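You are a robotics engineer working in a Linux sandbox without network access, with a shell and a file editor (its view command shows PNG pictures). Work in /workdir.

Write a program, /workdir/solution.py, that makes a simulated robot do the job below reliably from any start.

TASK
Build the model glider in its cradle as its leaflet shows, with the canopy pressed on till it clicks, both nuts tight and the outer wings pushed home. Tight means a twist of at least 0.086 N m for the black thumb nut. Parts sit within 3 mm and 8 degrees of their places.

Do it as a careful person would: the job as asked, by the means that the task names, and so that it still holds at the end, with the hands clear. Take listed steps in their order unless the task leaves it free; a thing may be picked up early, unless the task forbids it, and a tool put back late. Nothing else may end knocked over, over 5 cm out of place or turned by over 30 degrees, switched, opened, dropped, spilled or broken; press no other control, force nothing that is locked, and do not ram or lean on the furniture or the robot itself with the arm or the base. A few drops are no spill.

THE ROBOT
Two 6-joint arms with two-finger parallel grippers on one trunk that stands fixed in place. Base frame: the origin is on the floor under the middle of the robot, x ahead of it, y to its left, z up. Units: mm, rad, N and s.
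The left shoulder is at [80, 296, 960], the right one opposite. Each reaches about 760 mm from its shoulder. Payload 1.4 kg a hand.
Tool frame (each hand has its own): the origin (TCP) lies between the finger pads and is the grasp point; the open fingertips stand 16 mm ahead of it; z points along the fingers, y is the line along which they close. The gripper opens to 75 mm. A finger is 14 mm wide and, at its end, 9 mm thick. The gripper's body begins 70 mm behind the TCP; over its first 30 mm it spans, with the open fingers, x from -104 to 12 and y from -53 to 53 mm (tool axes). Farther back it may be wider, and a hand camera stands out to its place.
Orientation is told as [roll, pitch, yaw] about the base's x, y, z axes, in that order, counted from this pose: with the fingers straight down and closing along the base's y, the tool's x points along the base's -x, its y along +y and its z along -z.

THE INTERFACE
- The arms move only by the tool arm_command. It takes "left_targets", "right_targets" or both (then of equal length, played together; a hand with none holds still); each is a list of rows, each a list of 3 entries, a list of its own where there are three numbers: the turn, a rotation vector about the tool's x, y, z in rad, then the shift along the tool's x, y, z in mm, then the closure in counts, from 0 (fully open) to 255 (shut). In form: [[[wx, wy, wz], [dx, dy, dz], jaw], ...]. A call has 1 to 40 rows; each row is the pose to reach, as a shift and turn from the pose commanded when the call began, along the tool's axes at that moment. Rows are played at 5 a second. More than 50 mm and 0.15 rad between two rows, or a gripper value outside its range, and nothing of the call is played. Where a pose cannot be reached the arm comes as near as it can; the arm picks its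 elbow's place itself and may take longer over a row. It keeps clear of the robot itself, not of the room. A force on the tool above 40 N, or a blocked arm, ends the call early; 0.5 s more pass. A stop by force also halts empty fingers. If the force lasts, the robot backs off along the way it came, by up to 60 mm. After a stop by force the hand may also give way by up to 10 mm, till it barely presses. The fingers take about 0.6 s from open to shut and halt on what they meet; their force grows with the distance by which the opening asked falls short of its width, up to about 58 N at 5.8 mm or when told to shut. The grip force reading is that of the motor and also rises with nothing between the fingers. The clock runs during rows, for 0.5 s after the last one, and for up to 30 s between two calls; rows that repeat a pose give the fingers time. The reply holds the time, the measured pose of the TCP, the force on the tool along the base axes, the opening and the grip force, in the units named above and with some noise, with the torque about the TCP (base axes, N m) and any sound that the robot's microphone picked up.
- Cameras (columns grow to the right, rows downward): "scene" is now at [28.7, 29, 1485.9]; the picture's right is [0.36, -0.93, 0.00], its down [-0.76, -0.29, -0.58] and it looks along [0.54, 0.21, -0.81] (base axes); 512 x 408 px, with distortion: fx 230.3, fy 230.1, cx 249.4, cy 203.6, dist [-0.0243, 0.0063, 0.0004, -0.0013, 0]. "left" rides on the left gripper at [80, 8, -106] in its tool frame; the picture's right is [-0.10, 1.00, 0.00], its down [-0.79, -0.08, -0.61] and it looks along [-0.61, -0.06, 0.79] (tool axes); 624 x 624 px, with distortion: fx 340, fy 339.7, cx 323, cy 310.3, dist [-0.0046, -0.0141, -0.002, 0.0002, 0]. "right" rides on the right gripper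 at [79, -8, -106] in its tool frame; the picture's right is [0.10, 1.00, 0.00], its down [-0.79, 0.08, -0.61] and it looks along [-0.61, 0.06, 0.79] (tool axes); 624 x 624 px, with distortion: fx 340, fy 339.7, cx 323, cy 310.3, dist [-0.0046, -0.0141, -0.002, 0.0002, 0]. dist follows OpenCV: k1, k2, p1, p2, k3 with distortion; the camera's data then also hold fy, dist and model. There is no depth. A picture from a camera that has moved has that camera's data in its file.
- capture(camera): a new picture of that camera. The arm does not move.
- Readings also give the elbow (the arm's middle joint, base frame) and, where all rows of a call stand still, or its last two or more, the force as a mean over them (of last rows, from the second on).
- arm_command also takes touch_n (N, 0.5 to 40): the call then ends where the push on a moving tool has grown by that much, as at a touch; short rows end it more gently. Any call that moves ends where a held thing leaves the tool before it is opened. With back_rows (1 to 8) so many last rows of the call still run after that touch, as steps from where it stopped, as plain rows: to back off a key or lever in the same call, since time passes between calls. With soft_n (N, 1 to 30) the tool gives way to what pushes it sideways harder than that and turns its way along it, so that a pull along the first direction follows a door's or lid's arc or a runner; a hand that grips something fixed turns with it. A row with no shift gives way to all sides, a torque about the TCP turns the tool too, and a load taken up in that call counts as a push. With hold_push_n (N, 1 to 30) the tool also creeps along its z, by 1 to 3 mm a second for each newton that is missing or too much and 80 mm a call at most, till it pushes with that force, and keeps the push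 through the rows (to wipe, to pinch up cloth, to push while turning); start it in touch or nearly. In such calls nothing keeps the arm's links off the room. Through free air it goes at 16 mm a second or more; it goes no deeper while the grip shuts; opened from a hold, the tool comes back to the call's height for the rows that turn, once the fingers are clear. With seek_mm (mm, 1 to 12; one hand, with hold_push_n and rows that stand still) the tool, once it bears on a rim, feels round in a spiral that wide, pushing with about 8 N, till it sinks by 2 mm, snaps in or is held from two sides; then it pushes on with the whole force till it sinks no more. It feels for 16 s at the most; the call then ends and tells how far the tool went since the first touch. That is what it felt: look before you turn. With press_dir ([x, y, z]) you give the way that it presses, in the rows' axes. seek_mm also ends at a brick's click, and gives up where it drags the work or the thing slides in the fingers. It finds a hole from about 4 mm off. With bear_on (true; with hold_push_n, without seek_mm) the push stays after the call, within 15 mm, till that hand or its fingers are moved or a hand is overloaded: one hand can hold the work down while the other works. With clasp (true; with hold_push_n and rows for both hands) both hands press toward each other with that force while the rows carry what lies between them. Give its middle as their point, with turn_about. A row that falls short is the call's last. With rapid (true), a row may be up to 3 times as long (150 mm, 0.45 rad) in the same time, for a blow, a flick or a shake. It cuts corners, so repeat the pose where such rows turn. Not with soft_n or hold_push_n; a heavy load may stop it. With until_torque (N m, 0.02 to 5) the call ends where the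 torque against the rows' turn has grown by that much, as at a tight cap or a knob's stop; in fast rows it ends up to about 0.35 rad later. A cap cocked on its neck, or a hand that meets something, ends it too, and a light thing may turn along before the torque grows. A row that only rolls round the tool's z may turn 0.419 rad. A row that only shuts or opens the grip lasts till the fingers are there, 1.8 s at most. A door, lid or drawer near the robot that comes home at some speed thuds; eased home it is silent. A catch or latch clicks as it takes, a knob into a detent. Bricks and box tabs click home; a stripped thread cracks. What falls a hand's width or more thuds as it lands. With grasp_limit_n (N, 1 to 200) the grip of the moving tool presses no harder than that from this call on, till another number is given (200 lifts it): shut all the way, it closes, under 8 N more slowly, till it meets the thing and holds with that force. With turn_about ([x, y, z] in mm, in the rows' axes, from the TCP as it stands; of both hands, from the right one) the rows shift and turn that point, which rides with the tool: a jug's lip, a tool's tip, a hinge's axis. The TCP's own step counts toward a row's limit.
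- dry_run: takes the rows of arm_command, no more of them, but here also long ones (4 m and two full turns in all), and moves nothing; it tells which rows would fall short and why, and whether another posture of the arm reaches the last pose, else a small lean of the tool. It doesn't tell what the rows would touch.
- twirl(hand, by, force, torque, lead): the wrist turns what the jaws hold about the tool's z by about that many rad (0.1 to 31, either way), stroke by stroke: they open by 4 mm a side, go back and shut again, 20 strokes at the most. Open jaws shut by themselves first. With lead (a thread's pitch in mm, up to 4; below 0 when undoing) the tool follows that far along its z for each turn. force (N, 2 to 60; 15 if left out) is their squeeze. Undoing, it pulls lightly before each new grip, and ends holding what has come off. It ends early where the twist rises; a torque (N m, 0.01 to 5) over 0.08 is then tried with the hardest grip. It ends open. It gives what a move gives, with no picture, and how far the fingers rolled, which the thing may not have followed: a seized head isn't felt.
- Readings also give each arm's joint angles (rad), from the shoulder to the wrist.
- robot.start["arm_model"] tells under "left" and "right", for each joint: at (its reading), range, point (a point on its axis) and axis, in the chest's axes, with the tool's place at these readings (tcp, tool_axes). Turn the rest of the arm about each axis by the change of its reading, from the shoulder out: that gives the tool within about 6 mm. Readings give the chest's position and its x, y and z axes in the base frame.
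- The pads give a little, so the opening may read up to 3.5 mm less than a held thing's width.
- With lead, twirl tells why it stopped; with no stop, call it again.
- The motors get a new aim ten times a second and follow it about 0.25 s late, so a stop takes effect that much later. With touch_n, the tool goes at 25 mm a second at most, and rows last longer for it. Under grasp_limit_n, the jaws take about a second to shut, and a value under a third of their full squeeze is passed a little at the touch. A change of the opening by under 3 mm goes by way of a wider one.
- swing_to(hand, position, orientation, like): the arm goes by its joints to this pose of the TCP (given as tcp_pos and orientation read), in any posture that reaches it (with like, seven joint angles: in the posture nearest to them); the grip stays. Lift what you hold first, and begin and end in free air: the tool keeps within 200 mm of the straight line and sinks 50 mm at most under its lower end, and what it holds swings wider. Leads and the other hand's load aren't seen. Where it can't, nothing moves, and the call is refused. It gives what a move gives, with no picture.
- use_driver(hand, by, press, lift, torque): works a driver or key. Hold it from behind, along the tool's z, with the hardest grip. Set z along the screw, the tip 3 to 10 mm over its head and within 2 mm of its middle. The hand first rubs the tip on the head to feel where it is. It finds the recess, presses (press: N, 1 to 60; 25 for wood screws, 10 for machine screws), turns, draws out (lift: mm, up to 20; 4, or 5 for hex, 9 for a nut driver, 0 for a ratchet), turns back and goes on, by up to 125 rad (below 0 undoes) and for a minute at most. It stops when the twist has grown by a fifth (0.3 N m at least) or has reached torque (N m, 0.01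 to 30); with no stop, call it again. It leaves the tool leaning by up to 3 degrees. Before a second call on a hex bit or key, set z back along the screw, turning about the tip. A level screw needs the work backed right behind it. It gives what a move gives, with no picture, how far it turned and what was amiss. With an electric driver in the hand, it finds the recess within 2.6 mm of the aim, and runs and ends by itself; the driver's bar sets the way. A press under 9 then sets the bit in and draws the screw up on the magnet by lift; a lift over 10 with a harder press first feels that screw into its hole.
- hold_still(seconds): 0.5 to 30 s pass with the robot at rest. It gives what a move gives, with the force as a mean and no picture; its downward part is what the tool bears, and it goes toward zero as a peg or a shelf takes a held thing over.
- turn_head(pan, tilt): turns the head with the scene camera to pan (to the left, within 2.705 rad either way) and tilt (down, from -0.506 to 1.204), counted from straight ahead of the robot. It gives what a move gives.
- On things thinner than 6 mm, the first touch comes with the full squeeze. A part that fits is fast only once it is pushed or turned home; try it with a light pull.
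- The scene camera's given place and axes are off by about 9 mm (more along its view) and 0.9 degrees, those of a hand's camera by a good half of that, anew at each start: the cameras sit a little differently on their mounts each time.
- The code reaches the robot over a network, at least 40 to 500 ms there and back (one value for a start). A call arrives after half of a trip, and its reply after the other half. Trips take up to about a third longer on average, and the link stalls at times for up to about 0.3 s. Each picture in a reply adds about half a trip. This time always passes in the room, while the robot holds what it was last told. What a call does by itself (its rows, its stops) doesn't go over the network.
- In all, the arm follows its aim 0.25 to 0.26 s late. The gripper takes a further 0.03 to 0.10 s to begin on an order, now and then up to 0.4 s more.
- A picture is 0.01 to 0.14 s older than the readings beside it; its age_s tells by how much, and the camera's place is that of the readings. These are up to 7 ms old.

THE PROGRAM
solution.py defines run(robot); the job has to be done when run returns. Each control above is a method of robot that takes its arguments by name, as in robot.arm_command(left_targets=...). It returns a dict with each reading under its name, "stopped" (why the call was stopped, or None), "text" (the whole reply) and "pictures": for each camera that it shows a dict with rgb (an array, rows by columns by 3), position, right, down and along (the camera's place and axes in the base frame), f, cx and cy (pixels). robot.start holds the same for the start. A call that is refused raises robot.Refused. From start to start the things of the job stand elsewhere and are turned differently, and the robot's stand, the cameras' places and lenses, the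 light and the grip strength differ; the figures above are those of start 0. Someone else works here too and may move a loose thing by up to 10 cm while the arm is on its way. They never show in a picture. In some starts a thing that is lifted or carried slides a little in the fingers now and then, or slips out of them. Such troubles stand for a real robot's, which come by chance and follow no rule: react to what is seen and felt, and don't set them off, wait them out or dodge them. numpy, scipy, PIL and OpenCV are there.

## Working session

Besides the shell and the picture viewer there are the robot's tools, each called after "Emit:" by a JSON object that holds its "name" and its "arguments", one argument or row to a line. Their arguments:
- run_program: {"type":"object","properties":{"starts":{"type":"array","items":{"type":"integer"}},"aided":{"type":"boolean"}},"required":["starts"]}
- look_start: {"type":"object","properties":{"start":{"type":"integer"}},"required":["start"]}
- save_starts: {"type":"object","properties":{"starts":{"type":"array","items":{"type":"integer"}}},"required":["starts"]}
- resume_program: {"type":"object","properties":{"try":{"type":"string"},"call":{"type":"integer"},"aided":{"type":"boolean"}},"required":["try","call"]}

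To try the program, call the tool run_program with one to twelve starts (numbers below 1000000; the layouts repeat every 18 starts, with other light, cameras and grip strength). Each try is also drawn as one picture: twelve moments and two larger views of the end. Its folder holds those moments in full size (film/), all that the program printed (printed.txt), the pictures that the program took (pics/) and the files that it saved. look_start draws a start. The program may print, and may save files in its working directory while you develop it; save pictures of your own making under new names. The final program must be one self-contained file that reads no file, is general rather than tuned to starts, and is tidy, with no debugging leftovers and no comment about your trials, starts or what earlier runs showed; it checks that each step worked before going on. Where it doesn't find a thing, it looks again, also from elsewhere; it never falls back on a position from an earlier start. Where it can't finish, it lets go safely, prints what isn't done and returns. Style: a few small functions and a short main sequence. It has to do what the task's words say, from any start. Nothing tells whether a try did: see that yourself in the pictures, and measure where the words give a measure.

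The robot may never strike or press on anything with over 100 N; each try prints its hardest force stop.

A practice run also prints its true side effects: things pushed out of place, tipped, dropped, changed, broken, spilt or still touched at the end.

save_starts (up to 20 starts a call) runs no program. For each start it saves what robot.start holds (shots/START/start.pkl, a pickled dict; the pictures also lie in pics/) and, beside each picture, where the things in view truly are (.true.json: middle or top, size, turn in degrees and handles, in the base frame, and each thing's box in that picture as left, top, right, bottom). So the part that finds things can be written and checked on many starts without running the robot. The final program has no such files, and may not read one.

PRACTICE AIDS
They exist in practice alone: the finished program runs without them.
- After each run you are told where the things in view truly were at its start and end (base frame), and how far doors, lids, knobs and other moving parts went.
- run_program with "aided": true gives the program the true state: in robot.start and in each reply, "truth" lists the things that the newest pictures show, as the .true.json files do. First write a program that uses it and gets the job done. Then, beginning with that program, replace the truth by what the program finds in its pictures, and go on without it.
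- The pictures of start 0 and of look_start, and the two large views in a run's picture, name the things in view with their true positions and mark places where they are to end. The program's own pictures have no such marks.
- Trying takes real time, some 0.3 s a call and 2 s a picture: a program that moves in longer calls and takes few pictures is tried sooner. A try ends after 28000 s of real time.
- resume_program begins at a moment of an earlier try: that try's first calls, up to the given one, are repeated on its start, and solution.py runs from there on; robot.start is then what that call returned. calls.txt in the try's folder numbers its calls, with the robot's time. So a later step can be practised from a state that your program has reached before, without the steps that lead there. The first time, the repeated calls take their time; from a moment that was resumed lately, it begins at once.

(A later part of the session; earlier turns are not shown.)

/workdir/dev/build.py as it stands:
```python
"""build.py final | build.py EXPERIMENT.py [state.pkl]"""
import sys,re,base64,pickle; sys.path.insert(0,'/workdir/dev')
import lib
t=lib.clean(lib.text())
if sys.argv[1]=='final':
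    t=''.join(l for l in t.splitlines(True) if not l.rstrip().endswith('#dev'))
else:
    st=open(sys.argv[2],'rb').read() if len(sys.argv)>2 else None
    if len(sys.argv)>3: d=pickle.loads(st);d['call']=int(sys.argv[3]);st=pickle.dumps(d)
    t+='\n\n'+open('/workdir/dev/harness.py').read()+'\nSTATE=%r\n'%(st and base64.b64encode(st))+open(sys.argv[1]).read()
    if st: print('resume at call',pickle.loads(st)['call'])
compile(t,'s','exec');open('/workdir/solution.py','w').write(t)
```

```bash
cd /workdir; cat src/60_skills.py src/70_main.py dev/x5.py dev/harness.py
```

```text
# ---------------------------------------------------------------- checking by sight

def refit(bench, thing, picture, sigma, least, pivot=None):
    """Fits the thing to the picture, if that bears out at least this share of its outline. Returns the share, or else 0."""
    before = thing.pose
    support = fit([picture], thing, sigma, bench.things, pivot)
    show(bench, thing, [picture], before, support)  #dev
    if support < least:
        thing.put(before, thing.parent)
    return support * (support >= least)


def check_loose(bench, part, picture, shift, turn):
    """Notes just where a loose part lies, as this arm sees it."""
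    holders = [part.holder] if part.on_holder else []
    for holder in holders:
        holder.put(holder.pose, part)
    part.place, slant = part.lying, 0.3 if part.rest is part.upright else 2
    pivot = pose(part.middle, rz(heading(part.pose @ inv(part.rest))))
    found = refit(bench, part, picture, spread((shift, shift, 1.5), (slant, slant, turn)), 0.45, pivot)
    for holder in holders:
        holder.put(holder.pose, None)
    if not found:
        part.forget()
        raise Trouble(f'the {part.name} is not where it was')


def chain(body):
    """The body and all that it sits on, from the bottom up."""
    return chain(body.parent) + [body] if body else []


def check_body(bench, body, picture, near):
    """Notes just where the body stands, and what it sits on, as this arm sees them around a point."""
    base, *parts = chain(body)
    for thing in (base, *parts):
        thing.place = thing.anchor
    refit(bench, base, picture, spread(1.8, 0.3), 0.3, pose(near))
    for part in parts:
        roll = 2.5 if part is not body and body.name == 'wing centre' else 0.6
        refit(bench, part, picture, spread((0.5, 0.5, 0.3), (roll, 0.15, 50 / part.shape.radius)), 0.35, part.pose)


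def check_held(bench, arm, picture):
    """Notes just how the part sits in the fingers. False if the picture does not show it there."""
    part, pivot = arm.load, arm.pose @ pose((0, 0, 10))
    part.place = part.anchor
    support, likely = refit(bench, part, picture, spread((1.2, 0.5, 1), (1.2, 1.5, 1)), 0.45, pivot), part.place
    part.place = part.anchor
    if refit(bench, part, picture, spread((5, 0.7, 4), (2, 8, 2)), max(support + 0.08, 0.55), pivot):
        part.anchor, support = part.place, 1
    else:
        part.place = likely
    picture.cover([part])
    return support > 0


def is_seated(bench, arm, part, seat):
    """Looks, if need be from several sides, whether the part sits at its seat."""
    for view in [None, *bench.views(arm, apply(part.body.pose @ seat, part.shape.middle), 240)[:9:4]]:
        if view is not None:
            bench.travel(arm, view)
        part.parent, part.place, picture = part.body, seat, arm.look()
        check_body(bench, part.body, picture, part.middle)
        seen = refit(bench, part, picture, spread(0.6 + 2.5 * abs(part.way), 1.5), 0.45)
        offset = to_step(inv(seat) @ part.place)
        say('SEATED?', part.name, '%.2f' % seen, fmt(offset * (1, 1, 1, 57, 57, 57)), loud=True)  #dev
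        if seen and norm(offset[:3]) < 2.2 and norm(offset[3:]) < 0.07:
            part.place = part.anchor = seat @ pose(turn=rz(offset[5]))
            return True
    return False


# ---------------------------------------------------------------- taking and placing

DOWNWARD = np.array([0.0, 0, -1])


def lift(arm):
    start = arm.pose
    for height in (8, 30):
        arm.line_to(raised(start, height), 6)
        note('lift', arm, raised(start, height))  #dev


def grasp(bench, part, arm, grip):
    """Shuts the fingers on the part where it lies."""
    bench.travel(arm, arm.solve(raised(part.lying @ grip.tool, 50)))
    check_loose(bench, part, arm.look(), 4, 4)
    arm.open_to(grip.width + ROOM + 4)
    arm.poise(raised(part.pose @ grip.tool, 18), DOWNWARD, 1.5, 2)
    check_loose(bench, part, arm.look(), 1.5, 1.5)
    arm.open_to(grip.width + ROOM)
    arm.poise(part.pose @ grip.tool, DOWNWARD, 0.7, 4)
    arm.open_to(0)
    note('shut %.1f' % grip.width, arm, part.pose @ grip.tool)  #dev
    if not -5 < arm.width - grip.width < 2:
        part.forget()
        raise Trouble(f'the fingers missed the {part.name}')
    off_centre = apply(inv(arm.pose), (part.pose @ grip.tool)[:3, 3])[1]
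    part.origin = part.lying
    part.put(pose(-off_centre * arm.pose[:3, 1]) @ part.pose, arm)
    arm.load, part.anchor = part, part.place


def take(bench, part, arm, grip):
    grasp(bench, part, arm, grip)
    lift(arm)
    if not check_held(bench, arm, arm.look()):
        raise Trouble(f'the {part.name} does not sit in the fingers as it should')


def outlook(bench, arm, tool, body, near):
    """The joints, for the tool somewhere above that pose, from which the camera sees the most of the body around a point."""
    points = np.vstack([apply(thing.pose, thing.shape.points[thing.shape.colour != '']) for thing in chain(body)])
    weights, picture, views = np.exp(-0.5 * (norm(points - near, axis=1) / 40) ** 2), copy(arm.picture), []
    for shift in product((0, -35, 35, -70, 70), (0, -35, 35, -70, 70), (25, 55, 85)):
        picture.camera = pose(shift) @ tool @ arm.mount
        views.append((norm(shift) / 300 - np.average(picture.shows(points), weights=weights), shift))
    for _, shift in sorted(views):
        joints = arm.solve(pose(shift) @ tool)
        if leeway(joints) > 0.04 and bench.clearance(arm, joints) > 10:
            say('outlook', shift, '%.2f' % _)  #dev
            return joints
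    return arm.solve(raised(tool, 25))


def bring(bench, arm, body, seat, way, depth):
    """Brings the held part, by sight, to just before its seat on the body."""
    def tool(before):
        return body.pose @ seat @ pose(-way * (depth + before)) @ inv(arm.load.place)

    near = (body.pose @ seat)[:3, 3]
    bench.travel(arm, outlook(bench, arm, tool(12), body, near))
    check_held(bench, arm, arm.look())
    check_body(bench, body, arm.picture, near)
    bench.travel(arm, arm.solve(raised(tool(12), 25)))
    arm.poise(tool(7), (body.pose @ seat)[:3, :3] @ way, 1.2, 3)
    check_held(bench, arm, arm.look())
    refit(bench, chain(body)[0], arm.picture, spread(0.7, 0.05), 0.5, pose(near))


def let_go(arm, body):
    if arm.load:
        arm.load.put(arm.load.pose, body)
        arm.play([arm.joints])
    arm.load = None
    arm.open_to(arm.width + 3 + ROOM)
    note('open', arm)  #dev
    lift(arm)
    arm.open_to(75)


def advance(arm, goal, way, depth, push):
    """Moves along the way to the goal and beyond, until the fingers fall behind: a little at the mouth, by the push further in."""
    lag, free = arm.aim - arm.joints, arm.pull @ way
    for left in np.arange((goal - arm.pose)[:3, 3] @ way - 6, -8 - push, -3):
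        arm.play([arm.solve(pose(-left * way) @ goal) + lag])
        note('adv %.1f %.1f' % ((goal - arm.pose)[:3, 3] @ way, arm.pull @ way - free), arm, goal)  #dev
        if arm.pull @ way - free > (push if (goal - arm.pose)[:3, 3] @ way < depth - 5 else 3.5):
            break


def tries_around(way, sight, scale):
    """Shifts across the way, from the middle outward, and wider along the camera's line of sight."""
    deep = unit(sight - way * (sight @ way))
    return [scale * k ** 0.5 * (0.7 * np.cos(2.4 * k + 3 * scale) * deep + 0.45 * np.sin(2.4 * k + 3 * scale) * np.cross(way, deep)) for k in (0, *range(7))]


def insert(bench, arm, body, seat, way, depth, scale):
    """Pecks at the opening with the held part until it goes in, and pushes it home."""
    part, before, target = arm.load, depth + 2.5, body.pose @ seat
    way = target[:3, :3] @ way
    for shift in tries_around(way, target[:3, 3] - arm.picture.eye, scale):
        goal = pose(shift) @ target @ inv(part.place)
        arm.poise(pose(-before * way) @ goal, way, 0.6)
        advance(arm, goal, way, depth, part.push)
        check_held(bench, arm, arm.look())
        left = (target - part.pose)[:3, 3] @ way
        say('PECK', part.name, fmt(shift), 'left %.1f' % left, loud=True)  #dev
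        if left < 2:
            return True
        before = left + 4.5
    arm.poise(pose(-(depth + 7) * way) @ goal, way, 2, 1)
    lift(arm)
    return False


def put_in(bench, arm, body, seat, way, depth):
    """Puts the held part at its seat on the body."""
    for scale in (1, 1.3, 1.7):
        bring(bench, arm, body, seat, way, depth)
        if insert(bench, arm, body, seat, way, depth, scale):
            return
    raise Trouble(f'the {arm.load.name} does not go in')


def set_down(bench, arm, where):
    """Sets the held part down, on the table or on its holder."""
    part = arm.load
    if part.name == 'fin':
        slot = min((pose(), pose(SPARE_SLOT)), key=lambda slot: separation(part.holder.pose @ slot, where))
        part.holder.anchor = part.holder.place
        put_in(bench, arm, part.holder, slot, DOWNWARD, part.depth)
    else:
        bench.travel(arm, arm.solve(raised(where @ inv(part.place), 35)))
        check_held(bench, arm, arm.look())
        arm.poise(raised(where @ inv(part.place), 3), DOWNWARD, 0.8)
        arm.line_to(raised(where @ inv(part.place), -0.7))
    let_go(arm, None)
    check_loose(bench, part, arm.look(), 2, 2)


def nudge(bench, part, arm, grip, goal):
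    """Slides a holder a little way, by the part that stands in it."""
    shift = (goal - part.pose)[:3, 3] * (1, 1, 0)
    grasp(bench, part, arm, grip)
    part.holder.put(part.holder.pose, part)
    for tool in [pose(share * shift) @ arm.pose for share in np.linspace(0, 1, 5)[1:]]:
        arm.line_to(tool)
    part.holder.put(part.holder.pose, None)
    let_go(arm, None)
    check_loose(bench, part, arm.look(), 2, 3)


def swing(arm, arc, end):
    """Turns the open hand round a nut, to that pose of the arc."""
    start = np.argmin([separation(tool, arm.pose) for tool in arc])
    arm.play([arm.solve(raised(arc[k], 2)) for k in (*range(start, end, 3 if end > start else -3), end, end)], 110)
    if separation(arm.pose, raised(arc[end], 0.5), 30) > 1.5:
        arm.line_to(raised(arc[end], 0.5))


def tighten(bench, nut):
    """Turns the nut down its stud, stroke by stroke, until it has thrice withstood a good twist."""
    arm, stroke = plan_strokes(bench, nut)
    tight = raised(nut.seat, -THREAD)
    easiest = leeway(arm.solve_roughly(raised(nut.goal @ stroke, 40))).argmax()
    bench.travel(arm, arm.solve(raised(nut.goal @ stroke[easiest], 35)))
    check_body(bench, nut.body, arm.look(), nut.goal[:3, 3])
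    arc = nut.body.pose @ tight @ stroke
    say('stroke', arm.name, len(stroke), fmt(to_step(stroke[0])), loud=True)  #dev
    arm.open_to(28)
    arm.poise(raised(arc[easiest], 2), DOWNWARD, 1, 2)
    turned, stops = 0, 0
    while stops < 3:
        swing(arm, arc, 0)
        arm.open_to(0)
        note('shut', arm, arc[0])  #dev
        if turned > 10 * 2 * np.pi or not 14 < arm.width < 19:
            raise Trouble(f'the {nut.name} does not come tight')
        before, path = arm.pose, [arm.solve(raised(tool, -2)) for tool in (*arc[1:], arc[-1])]
        ran_on = arm.play(path, 17, until_torque=0.25) if stops else arm.play(path, until_torque=0.15)
        angle = heading(before @ inv(arm.pose))
        turned, stops = turned + angle, 0 if ran_on else 1 if angle > 0.6 else stops + 1
        note('turned %.2f %d' % (turned / 6.283, stops), arm, arc[-1])  #dev
        arm.open_to(27)
    say('turned %.2f' % (turned / 6.283), loud=True)  #dev
    swing(arm, arc, easiest)
    let_go(arm, None)
    if not is_seated(bench, arm, nut, tight):
        raise Trouble(f'the {nut.name} is not down on its seat')
# ---------------------------------------------------------------- the job

def shift_to_reach(bench, part):
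    """Sets the part down elsewhere, if it cannot go to its seat well from where it lies."""
    plan = plan_stopover(bench, part)
    if plan: say('STOPOVER', part.name, plan.arm.name, '%.1f' % plan.cost, fmt(to_step(plan.goal), 1), loud=True)  #dev
    if plan and part.name == 'fin' and separation(plan.goal, part.pose) < 40:
        nudge(bench, part, plan.arm, plan.grip, plan.goal)
    elif plan:
        take(bench, part, plan.arm, plan.grip)
        part.rest = part.upright
        set_down(bench, plan.arm, plan.goal)


def find_near_seat(bench, arm, part):
    """Notes where a part has come to lie that is not at its seat, if the last picture shows it nearby."""
    if refit(bench, part, arm.picture, spread(5, 6), 0.55):
        part.put(part.pose, None)
        part.rest = part.pose
    else:
        part.forget()


def mount(bench, part):
    """Puts the part on the glider, and checks that it sits."""
    for last in (False, True):
        plan = best_plan(bench.arms, part, part.lying, part.goal, part.entry, bench.obstacles(part))
        if plan:
            break
        if last:
            raise Trouble(f'neither arm can bring the {part.name} to its seat')
        shift_to_reach(bench, part)
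    say('PLAN', part.name, plan.arm.name, '%.1f' % plan.cost, fmt(to_step(plan.grip.tool @ pose(turn=DOWN)) * (1, 1, 1, 57, 57, 57), 0), loud=True)  #dev
    arm, seat = plan.arm, inv(part.body.pose) @ plan.goal
    take(bench, part, arm, plan.grip)
    arm.clicked = False
    put_in(bench, arm, part.body, seat, part.way, part.depth)
    let_go(arm, part.body)
    if not is_seated(bench, arm, part, seat):
        find_near_seat(bench, arm, part)
        raise Trouble(f'the {part.name} is not at its seat')


def free_hands(bench):
    """Puts back what a hand still holds, and takes the hands off the work."""
    for arm in bench.arms:
        if arm.width < 1.5:
            arm.lose_load()
        if arm.load:
            lift(arm)
            set_down(bench, arm, arm.load.origin)
        elif arm.jaw:
            let_go(arm, None)


def persist(step, bench, part, tries=5):
    """Does a step. After a trouble, frees the hands, looks for the part and tries anew."""
    for _ in range(tries):
        try:
            free_hands(bench)
            if part.place is None:
                bench.survey([part])
            return step(bench, part)
        except Trouble as trouble:
            say('TROUBLE', part.name, trouble, loud=True)  #dev
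    raise Trouble(f'gave up on the {part.name}')


def get_ready(bench):
    bench.find_cradle()
    for arm in bench.arms:
        arm.renew_aim()
    for arm in bench.arms:
        bench.calibrate(arm)
    bench.survey(list(bench.parts.values()))
def experiment(bench):
    if not STATE:
        get_ready(bench); snapshot(bench, 'surveyed')
    def attempt(step, part):
        try: persist(step, bench, part, 3)
        except Trouble as t:
            say('SKIP', step.__name__, part.name, t, loud=True)
            if part.name == 'fuselage': raise
            for arm in bench.arms:
                if arm.load: raise
    for name in ('battery', 'weight', 'canopy', 'wing nut', 'tail nut', 'pod', 'fin'):
        if bench.parts[name].parent is None: attempt(shift_to_reach, bench.parts[name])
    for part in bench.parts.values():
        if part.parent or (isinstance(part.body, Part) and part.body.parent is None): continue
        attempt(mount, part)
        if 'nut' in part.name and part.parent: attempt(tighten, part)
        snapshot(bench, part.name)
    for arm in bench.arms: bench.travel(arm, bench.parking(arm))
# ---- development harness (appended by dev/build.py)
import pickle, traceback, time, base64
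LOG, TEXT, PICS, CALLS = [], [], [], [0]; cv2.setNumThreads(1)
def fmt(v, n=1): return '[' + ' '.join('%.*f' % (n, x) for x in v) + ']'
def say(*a, loud=False):
    s = '%d ' % CALLS[0] + ' '.join(map(str, a)); TEXT.append(s)
    if loud: TEXT[-1] += ' !!'
    if 'END' in s or 'Traceback' in s: print(s)
def note(tag, arm, goal=None):
    s = ''
    if goal is not None:
        s = 'err %s rot %s' % (fmt(arm.pose[:3, 3] - goal[:3, 3]), fmt(np.degrees(Rotation.from_matrix(arm.pose[:3, :3] @ goal[:3, :3].T).as_rotvec())))
    say(tag, arm.name[0], 'z%.1f' % arm.pose[2, 3], s, 'lag', fmt((forward(arm.aim) - forward(arm.joints))[:3, 3]), 'F', fmt(arm.force, 0), 'T', fmt(arm.torque, 2), 'dj', fmt((arm.aim - arm.joints) * 1000, 0), 'w%.1f' % arm.width)
def show(bench, thing, pictures, before, support):
    p = pictures[-1]; now = thing.pose; c = thing.shape.middle
    say('FIT', thing.name, 'q%.2f' % support, 'at', fmt(now[:3, 3]), fmt(np.degrees(Rotation.from_matrix(now[:3, :3]).as_rotvec())), 'moved', fmt(apply(now, c) - apply(before, c)), fmt(np.degrees(Rotation.from_matrix(now[:3, :3] @ before[:3, :3].T).as_rotvec())))
    scene = [t for t in bench.things if t.name != thing.name] + [thing]
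    uv = [trace(p, t, scene)[1] for t in scene if t.rides_on(thing)]
    PICS.append(dict(call=p.shot['call'], at=CALLS[0], name=thing.name, uv=np.vstack(uv).astype('f4'), q=support, camera=p.camera, pose=now, before=before, joints=getattr(p, 'joints', None), free=np.packbits(p.free), scene={t.name: t.pose for t in scene}))
class Recorder:
    def __init__(s, robot): s.r, s.start, s.Refused = robot, robot.start, robot.Refused
    def __getattr__(s, name):
        def call(**kw):
            rep = getattr(s.r, name)(**kw); CALLS[0] += 1
            for p in rep.get('pictures', {}).values(): p['call'] = CALLS[0]
            LOG.append(dict(n=CALLS[0], name=name, kw=kw, rep={k: v for k, v in rep.items() if k not in ('pictures', 'arm_model')}, pics={c: {k: v for k, v in p.items() if k != 'rgb'} for c, p in rep.get('pictures', {}).items()}))
            odd = [l for l in rep['text'].split('\n') if not re.match(r'time|left_|right_|chest|head pan|taken|(left|right) joints allow|truth', l)]
            if odd or rep.get('stopped'): say('  >>', name, rep.get('stopped'), '|', ' '.join(odd)[:400])
            return rep
        return call
def snapshot(bench, tag):
    things = {t.name: (t.place, t.parent.name if t.parent else None) for t in bench.things}
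    arms = {a.name: {k: v for k, v in vars(a).items() if isinstance(v, (np.ndarray, int, float)) or k == 'sightings'} for a in bench.arms}
    pickle.dump(dict(things=things, arms=arms, call=CALLS[0]), open('state_%s.pkl' % tag.replace(' ', '_'), 'wb')); say('STATE', tag, 't=%.0f cpu=%.0f' % (time.time() - T0, time.process_time())); flush()
def restore(robot, state):
    start = robot.start
    robot.start = dict(BLANK); bench = Bench(robot); robot.start = start
    every = {t.name: t for t in [bench.cradle, *bench.arms, *bench.parts.values(), *[p.holder for p in bench.parts.values() if p.holder]]}
    for a in bench.arms:
        vars(a).update(state['arms'][a.name])
        for side, finger in a.fingers.items(): finger.place = pose((0, side * a.width / 2, 0))
    for n, (place, parent) in state['things'].items():
        every[n].place, every[n].parent = place, every.get(parent)
        if parent in ('left', 'right'): every[parent].load = every[n]
    bench.fixtures = fixtures(bench.cradle); CALLS[0] = state['call']
    return bench
BLANK = {h + k: v for h in ('left', 'right') for k, v in (('_orientation', [0, 0, 0]), ('_tcp_pos', [350, 0, 980]), ('_width', 75), ('_ft_torque', [0, 0, 0]), ('_wrist_force', [0, 0, 0]))}
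BLANK['text'] = ''
BLANK['pictures'] = {h: dict(position=[0, 0, 0], right=[1, 0, 0], down=[0, 1, 0], along=[0, 0, 1]) for h in ('left', 'right')}
def run(robot):
    global T0
    T0 = time.time(); robot = Recorder(robot)
    for p in robot.start.get('pictures', {}).values(): p['call'] = 0
    try:
        experiment(restore(robot, pickle.loads(base64.b64decode(STATE))) if STATE else Bench(robot))
    except Exception:
        say(traceback.format_exc()[-900:], loud=True)
    finally:
        say('END t=%.0f cpu=%.0f' % (time.time() - T0, time.process_time()), loud=True); flush(); pickle.dump(dict(log=LOG, fits=PICS), open('log.pkl', 'wb'))
def flush(): open('notes.txt', 'w').write('\n'.join(TEXT) + '\n')
```

```bash
cd /workdir; export OMP_NUM_THREADS=1; python3 dev/build.py dev/x5.py; wc solution.py; free -m; df -h /workdir | tail -1
```

```text
 1563 10191 82003 solution.py
               total        used        free      shared  buff/cache   available
Mem:            3987         374        3454          13         379        3612
Swap:              0           0           0
/dev/vda        252G  2.1G   80G   3% /
```

Emit:
{"name": "run_program", "arguments": {
  "starts": [14,3,0,12,5,8,10,4],
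  "aided": true
}}

```text
start 14: the program ran to its end; ended at 1376 s after 783 calls; force stops 0; side effects: none; picture: runs/021_start14/film.png
truly, at the start (base frame, mm): white fuselage middle [434.0, -367.0, 783.0], turned -85.0 degrees; brass nose weight middle [412.0, -18.0, 752.0], turned 35.0 degrees; yellow flight battery middle [278.0, 230.0, 752.0], turned 5.0 degrees; white wing centre middle [380.0, -193.0, 763.0], turned -105.0 degrees; orange tailplane middle [464.0, -216.0, 761.0], turned -105.0 degrees; grey motor pod middle [410.0, 271.0, 769.0], turned 176.0 degrees; blue fin middle [496.0, 38.0, 782.0], turned -84.0 degrees; red outer wing middle [257.0, -231.0, 763.0], turned -86.0 degrees; green outer wing middle [263.0, 89.0, 763.0], turned -81.0 degrees; blue canopy middle [359.0, 57.0, 751.0], turned -16.0 degrees; black thumb nut middle [357.0, 161.0, 745.0], turned -165.0 degrees; black thumb nut middle [546.0, 84.0, 745.0], turned 158.0 degrees; red wing's holder middle [257.0, -219.0, 749.0], turned -86.0 degrees; tailplane holder middle [423.0, -205.0, 749.0], turned -105.0 degrees; wing jig middle [339.0, 530.0, 763.0], turned -90.0 degrees; fuselage holder middle [440.0, -367.0, 756.0], turned -85.0 degrees
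truly, at the end (base frame, mm): white fuselage middle [418.0, -70.0, 797.0], turned -90.0 degrees; white wing centre middle [389.0, -71.0, 821.0], turned -89.0 degrees; orange tailplane middle [542.0, -70.0, 805.0], turned -87.0 degrees; grey motor pod middle [438.0, -70.0, 831.0], turned -90.0 degrees; blue fin middle [586.0, -70.0, 824.0], turned -90.0 degrees; red outer wing middle [390.0, -200.0, 829.0], turned -89.0 degrees; green outer wing middle [387.0, 59.0, 829.0], turned -89.0 degrees; blue canopy middle [309.0, -70.0, 811.0], turned -90.0 degrees; black thumb nut middle [379.0, -70.0, 831.0], turned 42.0 degrees; black thumb nut middle [535.0, -70.0, 813.0], turned 163.0 degrees; wing jig middle [339.0, 530.0, 763.0], turned -90.0 degrees; brass joiner tube middle [477.0, 530.0, 762.0], turned -90.0 degrees; fuselage holder middle [440.0, -367.0, 756.0], turned -85.0 degrees; spruce spar middle [500.0, 530.0, 761.0], turned -90.0 degrees; spruce spar middle [523.0, 530.0, 761.0], turned -90.0 degrees; stick holder middle [525.0, 530.0, 751.0], turned -90.0 degrees
783 END t=1513 cpu=213

start 3: the program ran to its end; ended at 1928 s after 1349 calls; force stops 0; side effects: none; picture: runs/021_start3/film.png
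truly, at the start (base frame, mm): white fuselage middle [564.0, -285.0, 783.0], turned -85.0 degrees; brass nose weight middle [570.0, 287.0, 752.0], turned -75.0 degrees; yellow flight battery middle [556.0, 383.0, 752.0], turned 107.0 degrees; white wing centre middle [519.0, -110.0, 763.0], turned -117.0 degrees; orange tailplane middle [597.0, -149.0, 761.0], turned -117.0 degrees; grey motor pod middle [463.0, 328.0, 769.0], turned -110.0 degrees; blue fin middle [578.0, 112.0, 782.0], turned -60.0 degrees; red outer wing middle [396.0, -117.0, 763.0], turned -105.0 degrees; green outer wing middle [385.0, 185.0, 763.0], turned -113.0 degrees; blue canopy middle [384.0, 375.0, 751.0], turned 171.0 degrees; black thumb nut middle [670.0, 345.0, 745.0], turned -67.0 degrees; black thumb nut middle [618.0, 270.0, 745.0], turned -47.0 degrees; red wing's holder middle [399.0, -105.0, 749.0], turned -105.0 degrees; wing jig middle [439.0, 630.0, 763.0], turned -90.0 degrees; tailplane holder middle [559.0, -130.0, 749.0], turned -117.0 degrees; green wing's holder middle [380.0, 174.0, 749.0], turned -113.0 degrees
truly, at the end (base frame, mm): white fuselage middle [519.0, 31.0, 797.0], turned -90.0 degrees; white wing centre middle [491.0, 30.0, 821.0], turned -90.0 degrees; orange tailplane middle [597.0, -149.0, 761.0], turned -117.0 degrees; grey motor pod middle [540.0, 31.0, 831.0], turned -90.0 degrees; blue fin middle [578.0, 112.0, 782.0], turned -60.0 degrees; red outer wing middle [491.0, -99.0, 829.0], turned -90.0 degrees; green outer wing middle [491.0, 159.0, 829.0], turned -90.0 degrees; blue canopy middle [410.0, 31.0, 811.0], turned -90.0 degrees; black thumb nut middle [481.0, 31.0, 831.0], turned -169.0 degrees; black thumb nut middle [637.0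, 31.0, 813.0], turned -95.0 degrees; wing jig middle [439.0, 630.0, 763.0], turned -90.0 degrees; brass joiner tube middle [577.0, 630.0, 762.0], turned -90.0 degrees
1349 END t=2066 cpu=245

start 0: the program ran to its end; ended at 2508 s after 1421 calls; force stops 0; side effects: none; picture: runs/021_start0/film.png
truly, at the start (base frame, mm): white fuselage middle [506.0, -175.0, 783.0], turned -95.0 degrees; brass nose weight middle [495.0, 285.0, 752.0], turned -49.0 degrees; yellow flight battery middle [510.0, 197.0, 752.0], turned 170.0 degrees; white wing centre middle [520.0, -14.0, 763.0], turned -93.0 degrees; orange tailplane middle [607.0, -18.0, 761.0], turned -93.0 degrees; grey motor pod middle [452.0, 191.0, 769.0], turned 91.0 degrees; blue fin middle [640.0, 196.0, 782.0], turned -75.0 degrees; red outer wing middle [388.0, -23.0, 763.0], turned -91.0 degrees; green outer wing middle [377.0, 286.0, 763.0], turned -92.0 degrees; blue canopy middle [401.0, 446.0, 751.0], turned 16.0 degrees; black thumb nut middle [469.0, 450.0, 745.0], turned 14.0 degrees; black thumb nut middle [508.0, 415.0, 745.0], turned -89.0 degrees; green wing's holder middle [377.0, 274.0, 749.0], turned -92.0 degrees; red wing's holder middle [388.0, -11.0, 749.0], turned -91.0 degrees; fin holder middle [621.0, 233.0, 750.0], turned -75.0 degrees; fuselage holder middle [512.0, -175.0, 756.0], turned -95.0 degrees
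truly, at the end (base frame, mm): white fuselage middle [518.0, 131.0, 797.0], turned -90.0 degrees; white wing centre middle [493.0, 227.0, 749.0], turned -88.0 degrees; orange tailplane middle [666.0, -33.0, 747.0], turned -90.0 degrees; grey motor pod middle [538.0, 131.0, 831.0], turned -91.0 degrees; blue fin middle [687.0, 131.0, 824.0], turned -90.0 degrees; red outer wing middle [469.0, 15.0, 757.0], turned -122.0 degrees; green outer wing middle [490.0, 359.0, 745.0], turned -89.0 degrees; blue canopy middle [410.0, 131.0, 811.0], turned -90.0 degrees; black thumb nut middle [469.0, 450.0, 745.0], turned 14.0 degrees; wing jig middle [439.0, 730.0, 763.0], turned -90.0 degrees; green wing's holder middle [377.0, 274.0, 749.0], turned -92.0 degrees
1421 END t=2475 cpu=346

start 12: the program ran to its end; ended at 2367 s after 1484 calls; force stops 0; side effects: none; picture: runs/021_start12/film.png
truly, at the start (base frame, mm): white fuselage middle [622.0, -354.0, 783.0], turned -88.0 degrees; brass nose weight middle [522.0, 228.0, 752.0], turned 11.0 degrees; yellow flight battery middle [358.0, 183.0, 752.0], turned -174.0 degrees; white wing centre middle [492.0, -166.0, 763.0], turned -102.0 degrees; orange tailplane middle [577.0, -184.0, 761.0], turned -102.0 degrees; grey motor pod middle [523.0, 96.0, 769.0], turned 123.0 degrees; blue fin middle [632.0, 28.0, 782.0], turned -88.0 degrees; red outer wing middle [385.0, -252.0, 763.0], turned -94.0 degrees; green outer wing middle [404.0, 50.0, 763.0], turned -93.0 degrees; blue canopy middle [440.0, 225.0, 751.0], turned 16.0 degrees; black thumb nut middle [531.0, 170.0, 745.0], turned 13.0 degrees; black thumb nut middle [587.0, 223.0, 745.0], turned -62.0 degrees; red wing's holder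 middle [385.0, -240.0, 749.0], turned -94.0 degrees; wing jig middle [439.0, 530.0, 763.0], turned -90.0 degrees; tailplane holder middle [536.0, -176.0, 749.0], turned -102.0 degrees; green wing's holder middle [403.0, 38.0, 749.0], turned -93.0 degrees
truly, at the end (base frame, mm): white fuselage middle [519.0, -70.0, 797.0], turned -90.0 degrees; white wing centre middle [490.0, -71.0, 821.0], turned -90.0 degrees; orange tailplane middle [644.0, -70.0, 805.0], turned -88.0 degrees; grey motor pod middle [539.0, -70.0, 831.0], turned -90.0 degrees; blue fin middle [688.0, -70.0, 824.0], turned -90.0 degrees; red outer wing middle [491.0, -200.0, 829.0], turned -90.0 degrees; green outer wing middle [488.0, 59.0, 829.0], turned -89.0 degrees; blue canopy middle [410.0, -70.0, 811.0], turned -91.0 degrees; black thumb nut middle [637.0, -70.0, 813.0], turned -80.0 degrees; black thumb nut middle [481.0, -70.0, 831.0], turned -145.0 degrees; wing jig middle [439.0, 530.0, 763.0], turned -90.0 degrees; fifth rib middle [359.0, 827.0, 762.0], turned 0.0 degrees; red wing's holder middle [385.0, -240.0, 749.0], turned -94.0 degrees; third rib middle [391.0, 831.0, 762.0], turned 0.0 degrees; brass joiner tube middle [577.0, 530.0, 762.0], turned -90.0 degrees; seventh rib middle [423.0, 823.0, 762.0], turned 0.0 degrees
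1484 END t=2522 cpu=282

start 5: the program ran to its end; ended at 1630 s after 955 calls; force stops 0; side effects: none; picture: runs/021_start5/film.png
truly, at the start (base frame, mm): white fuselage middle [490.0, -227.0, 783.0], turned -96.0 degrees; brass nose weight middle [348.0, 143.0, 752.0], turned 5.0 degrees; yellow flight battery middle [425.0, 400.0, 752.0], turned 14.0 degrees; white wing centre middle [454.0, -93.0, 763.0], turned -56.0 degrees; orange tailplane middle [527.0, -45.0, 761.0], turned -56.0 degrees; grey motor pod middle [481.0, 202.0, 769.0], turned -57.0 degrees; blue fin middle [571.0, 156.0, 782.0], turned -92.0 degrees; red outer wing middle [301.0, -63.0, 763.0], turned -94.0 degrees; green outer wing middle [376.0, 262.0, 763.0], turned -87.0 degrees; blue canopy middle [557.0, 455.0, 751.0], turned 113.0 degrees; black thumb nut middle [589.0, 389.0, 745.0], turned 4.0 degrees; black thumb nut middle [513.0, 348.0, 745.0], turned -96.0 degrees; red wing's holder middle [302.0, -51.0, 749.0], turned -94.0 degrees; green wing's holder middle [377.0, 250.0, 749.0], turned -87.0 degrees; tailplane holder middle [492.0, -68.0, 749.0], turned -56.0 degrees; fin holder middle [564.0, 197.0, 750.0], turned -92.0 degrees
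truly, at the end (base frame, mm): white fuselage middle [469.0, 80.0, 797.0], turned -90.0 degrees; white wing centre middle [440.0, 80.0, 821.0], turned -91.0 degrees; orange tailplane middle [593.0, 80.0, 805.0], turned -88.0 degrees; grey motor pod middle [489.0, 80.0, 831.0], turned -90.0 degrees; blue fin middle [637.0, 80.0, 824.0], turned -90.0 degrees; red outer wing middle [436.0, -49.0, 829.0], turned -92.0 degrees; green outer wing middle [442.0, 209.0, 829.0], turned -91.0 degrees; blue canopy middle [360.0, 80.0, 811.0], turned -90.0 degrees; black thumb nut middle [586.0, 80.0, 813.0], turned -32.0 degrees; black thumb nut middle [430.0, 80.0, 831.0], turned -150.0 degrees; wing jig middle [389.0, 680.0, 763.0], turned -90.0 degrees; green wing's holder middle [377.0, 250.0, 749.0], turned -87.0 degrees; brass joiner tube middle [527.0, 680.0, 762.0], turned -90.0 degrees; spruce spar middle [550.0, 680.0, 761.0], turned -90.0 degrees
955 END t=1775 cpu=242

start 8: the program ran to its end; ended at 1258 s after 1003 calls; force stops 0; side effects: glider weight is still touched; picture: runs/021_start8/film.png
truly, at the start (base frame, mm): white fuselage middle [602.0, -283.0, 783.0], turned -88.0 degrees; brass nose weight middle [516.0, 86.0, 752.0], turned -114.0 degrees; yellow flight battery middle [338.0, 65.0, 752.0], turned 100.0 degrees; white wing centre middle [480.0, -95.0, 763.0], turned -76.0 degrees; orange tailplane middle [564.0, -73.0, 761.0], turned -76.0 degrees; grey motor pod middle [638.0, 360.0, 769.0], turned -106.0 degrees; blue fin middle [495.0, 177.0, 782.0], turned -86.0 degrees; red outer wing middle [377.0, -146.0, 763.0], turned -92.0 degrees; green outer wing middle [367.0, 182.0, 763.0], turned -79.0 degrees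; blue canopy middle [421.0, 355.0, 751.0], turned -53.0 degrees; black thumb nut middle [566.0, 371.0, 745.0], turned -111.0 degrees; black thumb nut middle [563.0, 138.0, 745.0], turned -69.0 degrees; wing jig middle [439.0, 630.0, 763.0], turned -90.0 degrees; red wing's holder middle [377.0, -134.0, 749.0], turned -92.0 degrees; green wing's holder middle [370.0, 170.0, 749.0], turned -79.0 degrees; brass joiner tube middle [577.0, 630.0, 762.0], turned -90.0 degrees
truly, at the end (base frame, mm): white fuselage middle [519.0, 30.0, 798.0], turned -90.0 degrees; brass nose weight middle [392.0, 32.0, 839.0], turned -92.0 degrees; yellow flight battery middle [427.0, 30.0, 798.0], turned 90.0 degrees; white wing centre middle [480.0, -95.0, 763.0], turned -76.0 degrees; orange tailplane middle [564.0, -73.0, 761.0], turned -76.0 degrees; grey motor pod middle [638.0, 360.0, 769.0], turned -106.0 degrees; blue fin middle [495.0, 177.0, 782.0], turned -86.0 degrees; red outer wing middle [377.0, -146.0, 763.0], turned -92.0 degrees; green outer wing middle [367.0, 182.0, 763.0], turned -79.0 degrees; black thumb nut middle [563.0, 138.0, 745.0], turned -69.0 degrees; green wing's holder middle [370.0, 170.0, 749.0], turned -79.0 degrees; red wing's holder middle [377.0, -134.0, 749.0], turned -92.0 degrees; tailplane holder middle [524.0, -84.0, 749.0], turned -76.0 degrees; fin holder middle [483.0, 216.0, 750.0], turned -86.0 degrees; glider leaflet middle [784.0, 90.0, 873.0], turned -90.0 degrees; fuselage holder middle [608.0, -282.0, 756.0], turned -88.0 degrees
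1003 Traceback (most recent call last):
  File "solution.py", line 1538, in run
    experiment(restore(robot, pickle.loads(base64.b64decode(STATE))) if STATE else Bench(robot))
    ~~~~~~~~~~^^^^^^^^^^^^^^^^^^^^^^^^^^^^^^^^^^^^^^^^^^^^^^^^^^^^^^^^^^^^^^^^^^^^^^^^^^^^^^^^^^
  File "solution.py", line 1560, in experiment
    attempt(mount, part)
    ~~~~~~~^^^^^^^^^^^^^
  File "solution.py", line 1550, in attempt
    try: persist(step, bench, part, 3)
         ~~~~~~~^^^^^^^^^^^^^^^^^^^^^^
  File "solution.py", line 1472, in persist
    raise Trouble(f'gave up on the {part.name}')
<run_path>.Trouble: gave up on the weight

1003 END t=1459 cpu=183

start 10: the program ran to its end; ended at 256 s after 76 calls; force stops 0; side effects: none; picture: runs/021_start10/film.png
truly, at the start (base frame, mm): white fuselage middle [563.0, -136.0, 783.0], turned -90.0 degrees; brass nose weight middle [350.0, 182.0, 752.0], turned -104.0 degrees; yellow flight battery middle [490.0, 267.0, 752.0], turned 39.0 degrees; white wing centre middle [433.0, 0.0, 763.0], turned -73.0 degrees; orange tailplane middle [516.0, 25.0, 761.0], turned -73.0 degrees; grey motor pod middle [434.0, 190.0, 769.0], turned 109.0 degrees; blue fin middle [559.0, 215.0, 782.0], turned -90.0 degrees; red outer wing middle [318.0, 13.0, 763.0], turned -82.0 degrees; green outer wing middle [358.0, 332.0, 763.0], turned -123.0 degrees; blue canopy middle [597.0, 490.0, 751.0], turned 101.0 degrees; black thumb nut middle [515.0, 428.0, 745.0], turned 10.0 degrees; black thumb nut middle [544.0, 365.0, 745.0], turned 65.0 degrees; red wing's holder middle [317.0, 25.0, 749.0], turned -82.0 degrees; green wing's holder middle [351.0, 322.0, 749.0], turned -123.0 degrees; tailplane holder middle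 [476.0, 13.0, 749.0], turned -73.0 degrees; fin holder middle [550.0, 255.0, 750.0], turned -90.0 degrees
truly, at the end (base frame, mm): white fuselage middle [563.0, -136.0, 783.0], turned -90.0 degrees; brass nose weight middle [350.0, 182.0, 752.0], turned -104.0 degrees; yellow flight battery middle [490.0, 267.0, 752.0], turned 39.0 degrees; white wing centre middle [433.0, 0.0, 763.0], turned -73.0 degrees; orange tailplane middle [516.0, 25.0, 761.0], turned -73.0 degrees; grey motor pod middle [434.0, 190.0, 769.0], turned 109.0 degrees; blue fin middle [559.0, 215.0, 782.0], turned -90.0 degrees; red outer wing middle [318.0, 13.0, 763.0], turned -82.0 degrees; green outer wing middle [358.0, 332.0, 763.0], turned -123.0 degrees; blue canopy middle [597.0, 490.0, 751.0], turned 101.0 degrees; black thumb nut middle [515.0, 428.0, 745.0], turned 10.0 degrees; black thumb nut middle [544.0, 365.0, 745.0], turned 65.0 degrees; red wing's holder middle [317.0, 25.0, 749.0], turned -82.0 degrees; tailplane holder middle [476.0, 13.0, 749.0], turned -73.0 degrees; green wing's holder middle [351.0, 322.0, 749.0], turned -123.0 degrees; fuselage holder middle [569.0, -136.0, 756.0], turned -90.0 degrees
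76 Traceback (most recent call last):
  File "solution.py", line 1538, in run
    experiment(restore(robot, pickle.loads(base64.b64decode(STATE))) if STATE else Bench(robot))
    ~~~~~~~~~~^^^^^^^^^^^^^^^^^^^^^^^^^^^^^^^^^^^^^^^^^^^^^^^^^^^^^^^^^^^^^^^^^^^^^^^^^^^^^^^^^^
  File "solution.py", line 1548, in experiment
    get_ready(bench); snapshot(bench, 'surveyed')
    ~~~~~~~~~^^^^^^^
  File "solution.py", line 1481, in get_ready
    bench.survey(list(bench.parts.values()))
    ~~~~~~~~~~~~^^^^^^^^^^^^^^^^^^^^^^^^^^^^
  File "solution.py", line 1032, in survey
    raise Trouble('not found: ' + ', '.join(part.name for part in wanted))
<run_path>.Trouble: not found: pod

76 END t=406 cpu=103

start 4: the program ran to its end; ended at 269 s after 86 calls; force stops 0; side effects: none; picture: runs/021_start4/film.png
truly, at the start (base frame, mm): white fuselage middle [439.0, -266.0, 783.0], turned -92.0 degrees; brass nose weight middle [564.0, 231.0, 752.0], turned -52.0 degrees; yellow flight battery middle [383.0, 397.0, 752.0], turned 66.0 degrees; white wing centre middle [451.0, -117.0, 763.0], turned -99.0 degrees; orange tailplane middle [537.0, -130.0, 761.0], turned -99.0 degrees; grey motor pod middle [440.0, 160.0, 769.0], turned 23.0 degrees; blue fin middle [577.0, 93.0, 782.0], turned -82.0 degrees; red outer wing middle [345.0, -84.0, 763.0], turned -97.0 degrees; green outer wing middle [327.0, 223.0, 763.0], turned -101.0 degrees; blue canopy middle [568.0, 313.0, 751.0], turned 32.0 degrees; black thumb nut middle [346.0, 343.0, 745.0], turned 130.0 degrees; black thumb nut middle [472.0, -16.0, 745.0], turned 15.0 degrees; green wing's holder middle [324.0, 212.0, 749.0], turned -101.0 degrees; red wing's holder middle [346.0, -72.0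, 749.0], turned -97.0 degrees; fin holder middle [563.0, 131.0, 750.0], turned -82.0 degrees; tailplane holder middle [495.0, -124.0, 749.0], turned -99.0 degrees
truly, at the end (base frame, mm): white fuselage middle [439.0, -266.0, 783.0], turned -92.0 degrees; brass nose weight middle [564.0, 231.0, 752.0], turned -52.0 degrees; yellow flight battery middle [383.0, 397.0, 752.0], turned 66.0 degrees; white wing centre middle [451.0, -117.0, 763.0], turned -99.0 degrees; orange tailplane middle [537.0, -130.0, 761.0], turned -99.0 degrees; grey motor pod middle [440.0, 160.0, 769.0], turned 23.0 degrees; blue fin middle [577.0, 93.0, 782.0], turned -82.0 degrees; red outer wing middle [345.0, -84.0, 763.0], turned -97.0 degrees; green outer wing middle [327.0, 223.0, 763.0], turned -101.0 degrees; blue canopy middle [568.0, 313.0, 751.0], turned 32.0 degrees; black thumb nut middle [346.0, 343.0, 745.0], turned 130.0 degrees; black thumb nut middle [472.0, -16.0, 745.0], turned 15.0 degrees; red wing's holder middle [346.0, -72.0, 749.0], turned -97.0 degrees; tailplane holder middle [495.0, -124.0, 749.0], turned -99.0 degrees; fuselage holder middle [446.0, -266.0, 756.0], turned -92.0 degrees; wing jig middle [389.0, 630.0, 763.0], turned -90.0 degrees
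86 Traceback (most recent call last):
  File "solution.py", line 1538, in run
    experiment(restore(robot, pickle.loads(base64.b64decode(STATE))) if STATE else Bench(robot))
    ~~~~~~~~~~^^^^^^^^^^^^^^^^^^^^^^^^^^^^^^^^^^^^^^^^^^^^^^^^^^^^^^^^^^^^^^^^^^^^^^^^^^^^^^^^^^
  File "solution.py", line 1548, in experiment
    get_ready(bench); snapshot(bench, 'surveyed')
    ~~~~~~~~~^^^^^^^
  File "solution.py", line 1481, in get_ready
    bench.survey(list(bench.parts.values()))
    ~~~~~~~~~~~~^^^^^^^^^^^^^^^^^^^^^^^^^^^^
  File "solution.py", line 1032, in survey
    raise Trouble('not found: ' + ', '.join(part.name for part in wanted))
<run_path>.Trouble: not found: pod

86 END t=412 cpu=107
```

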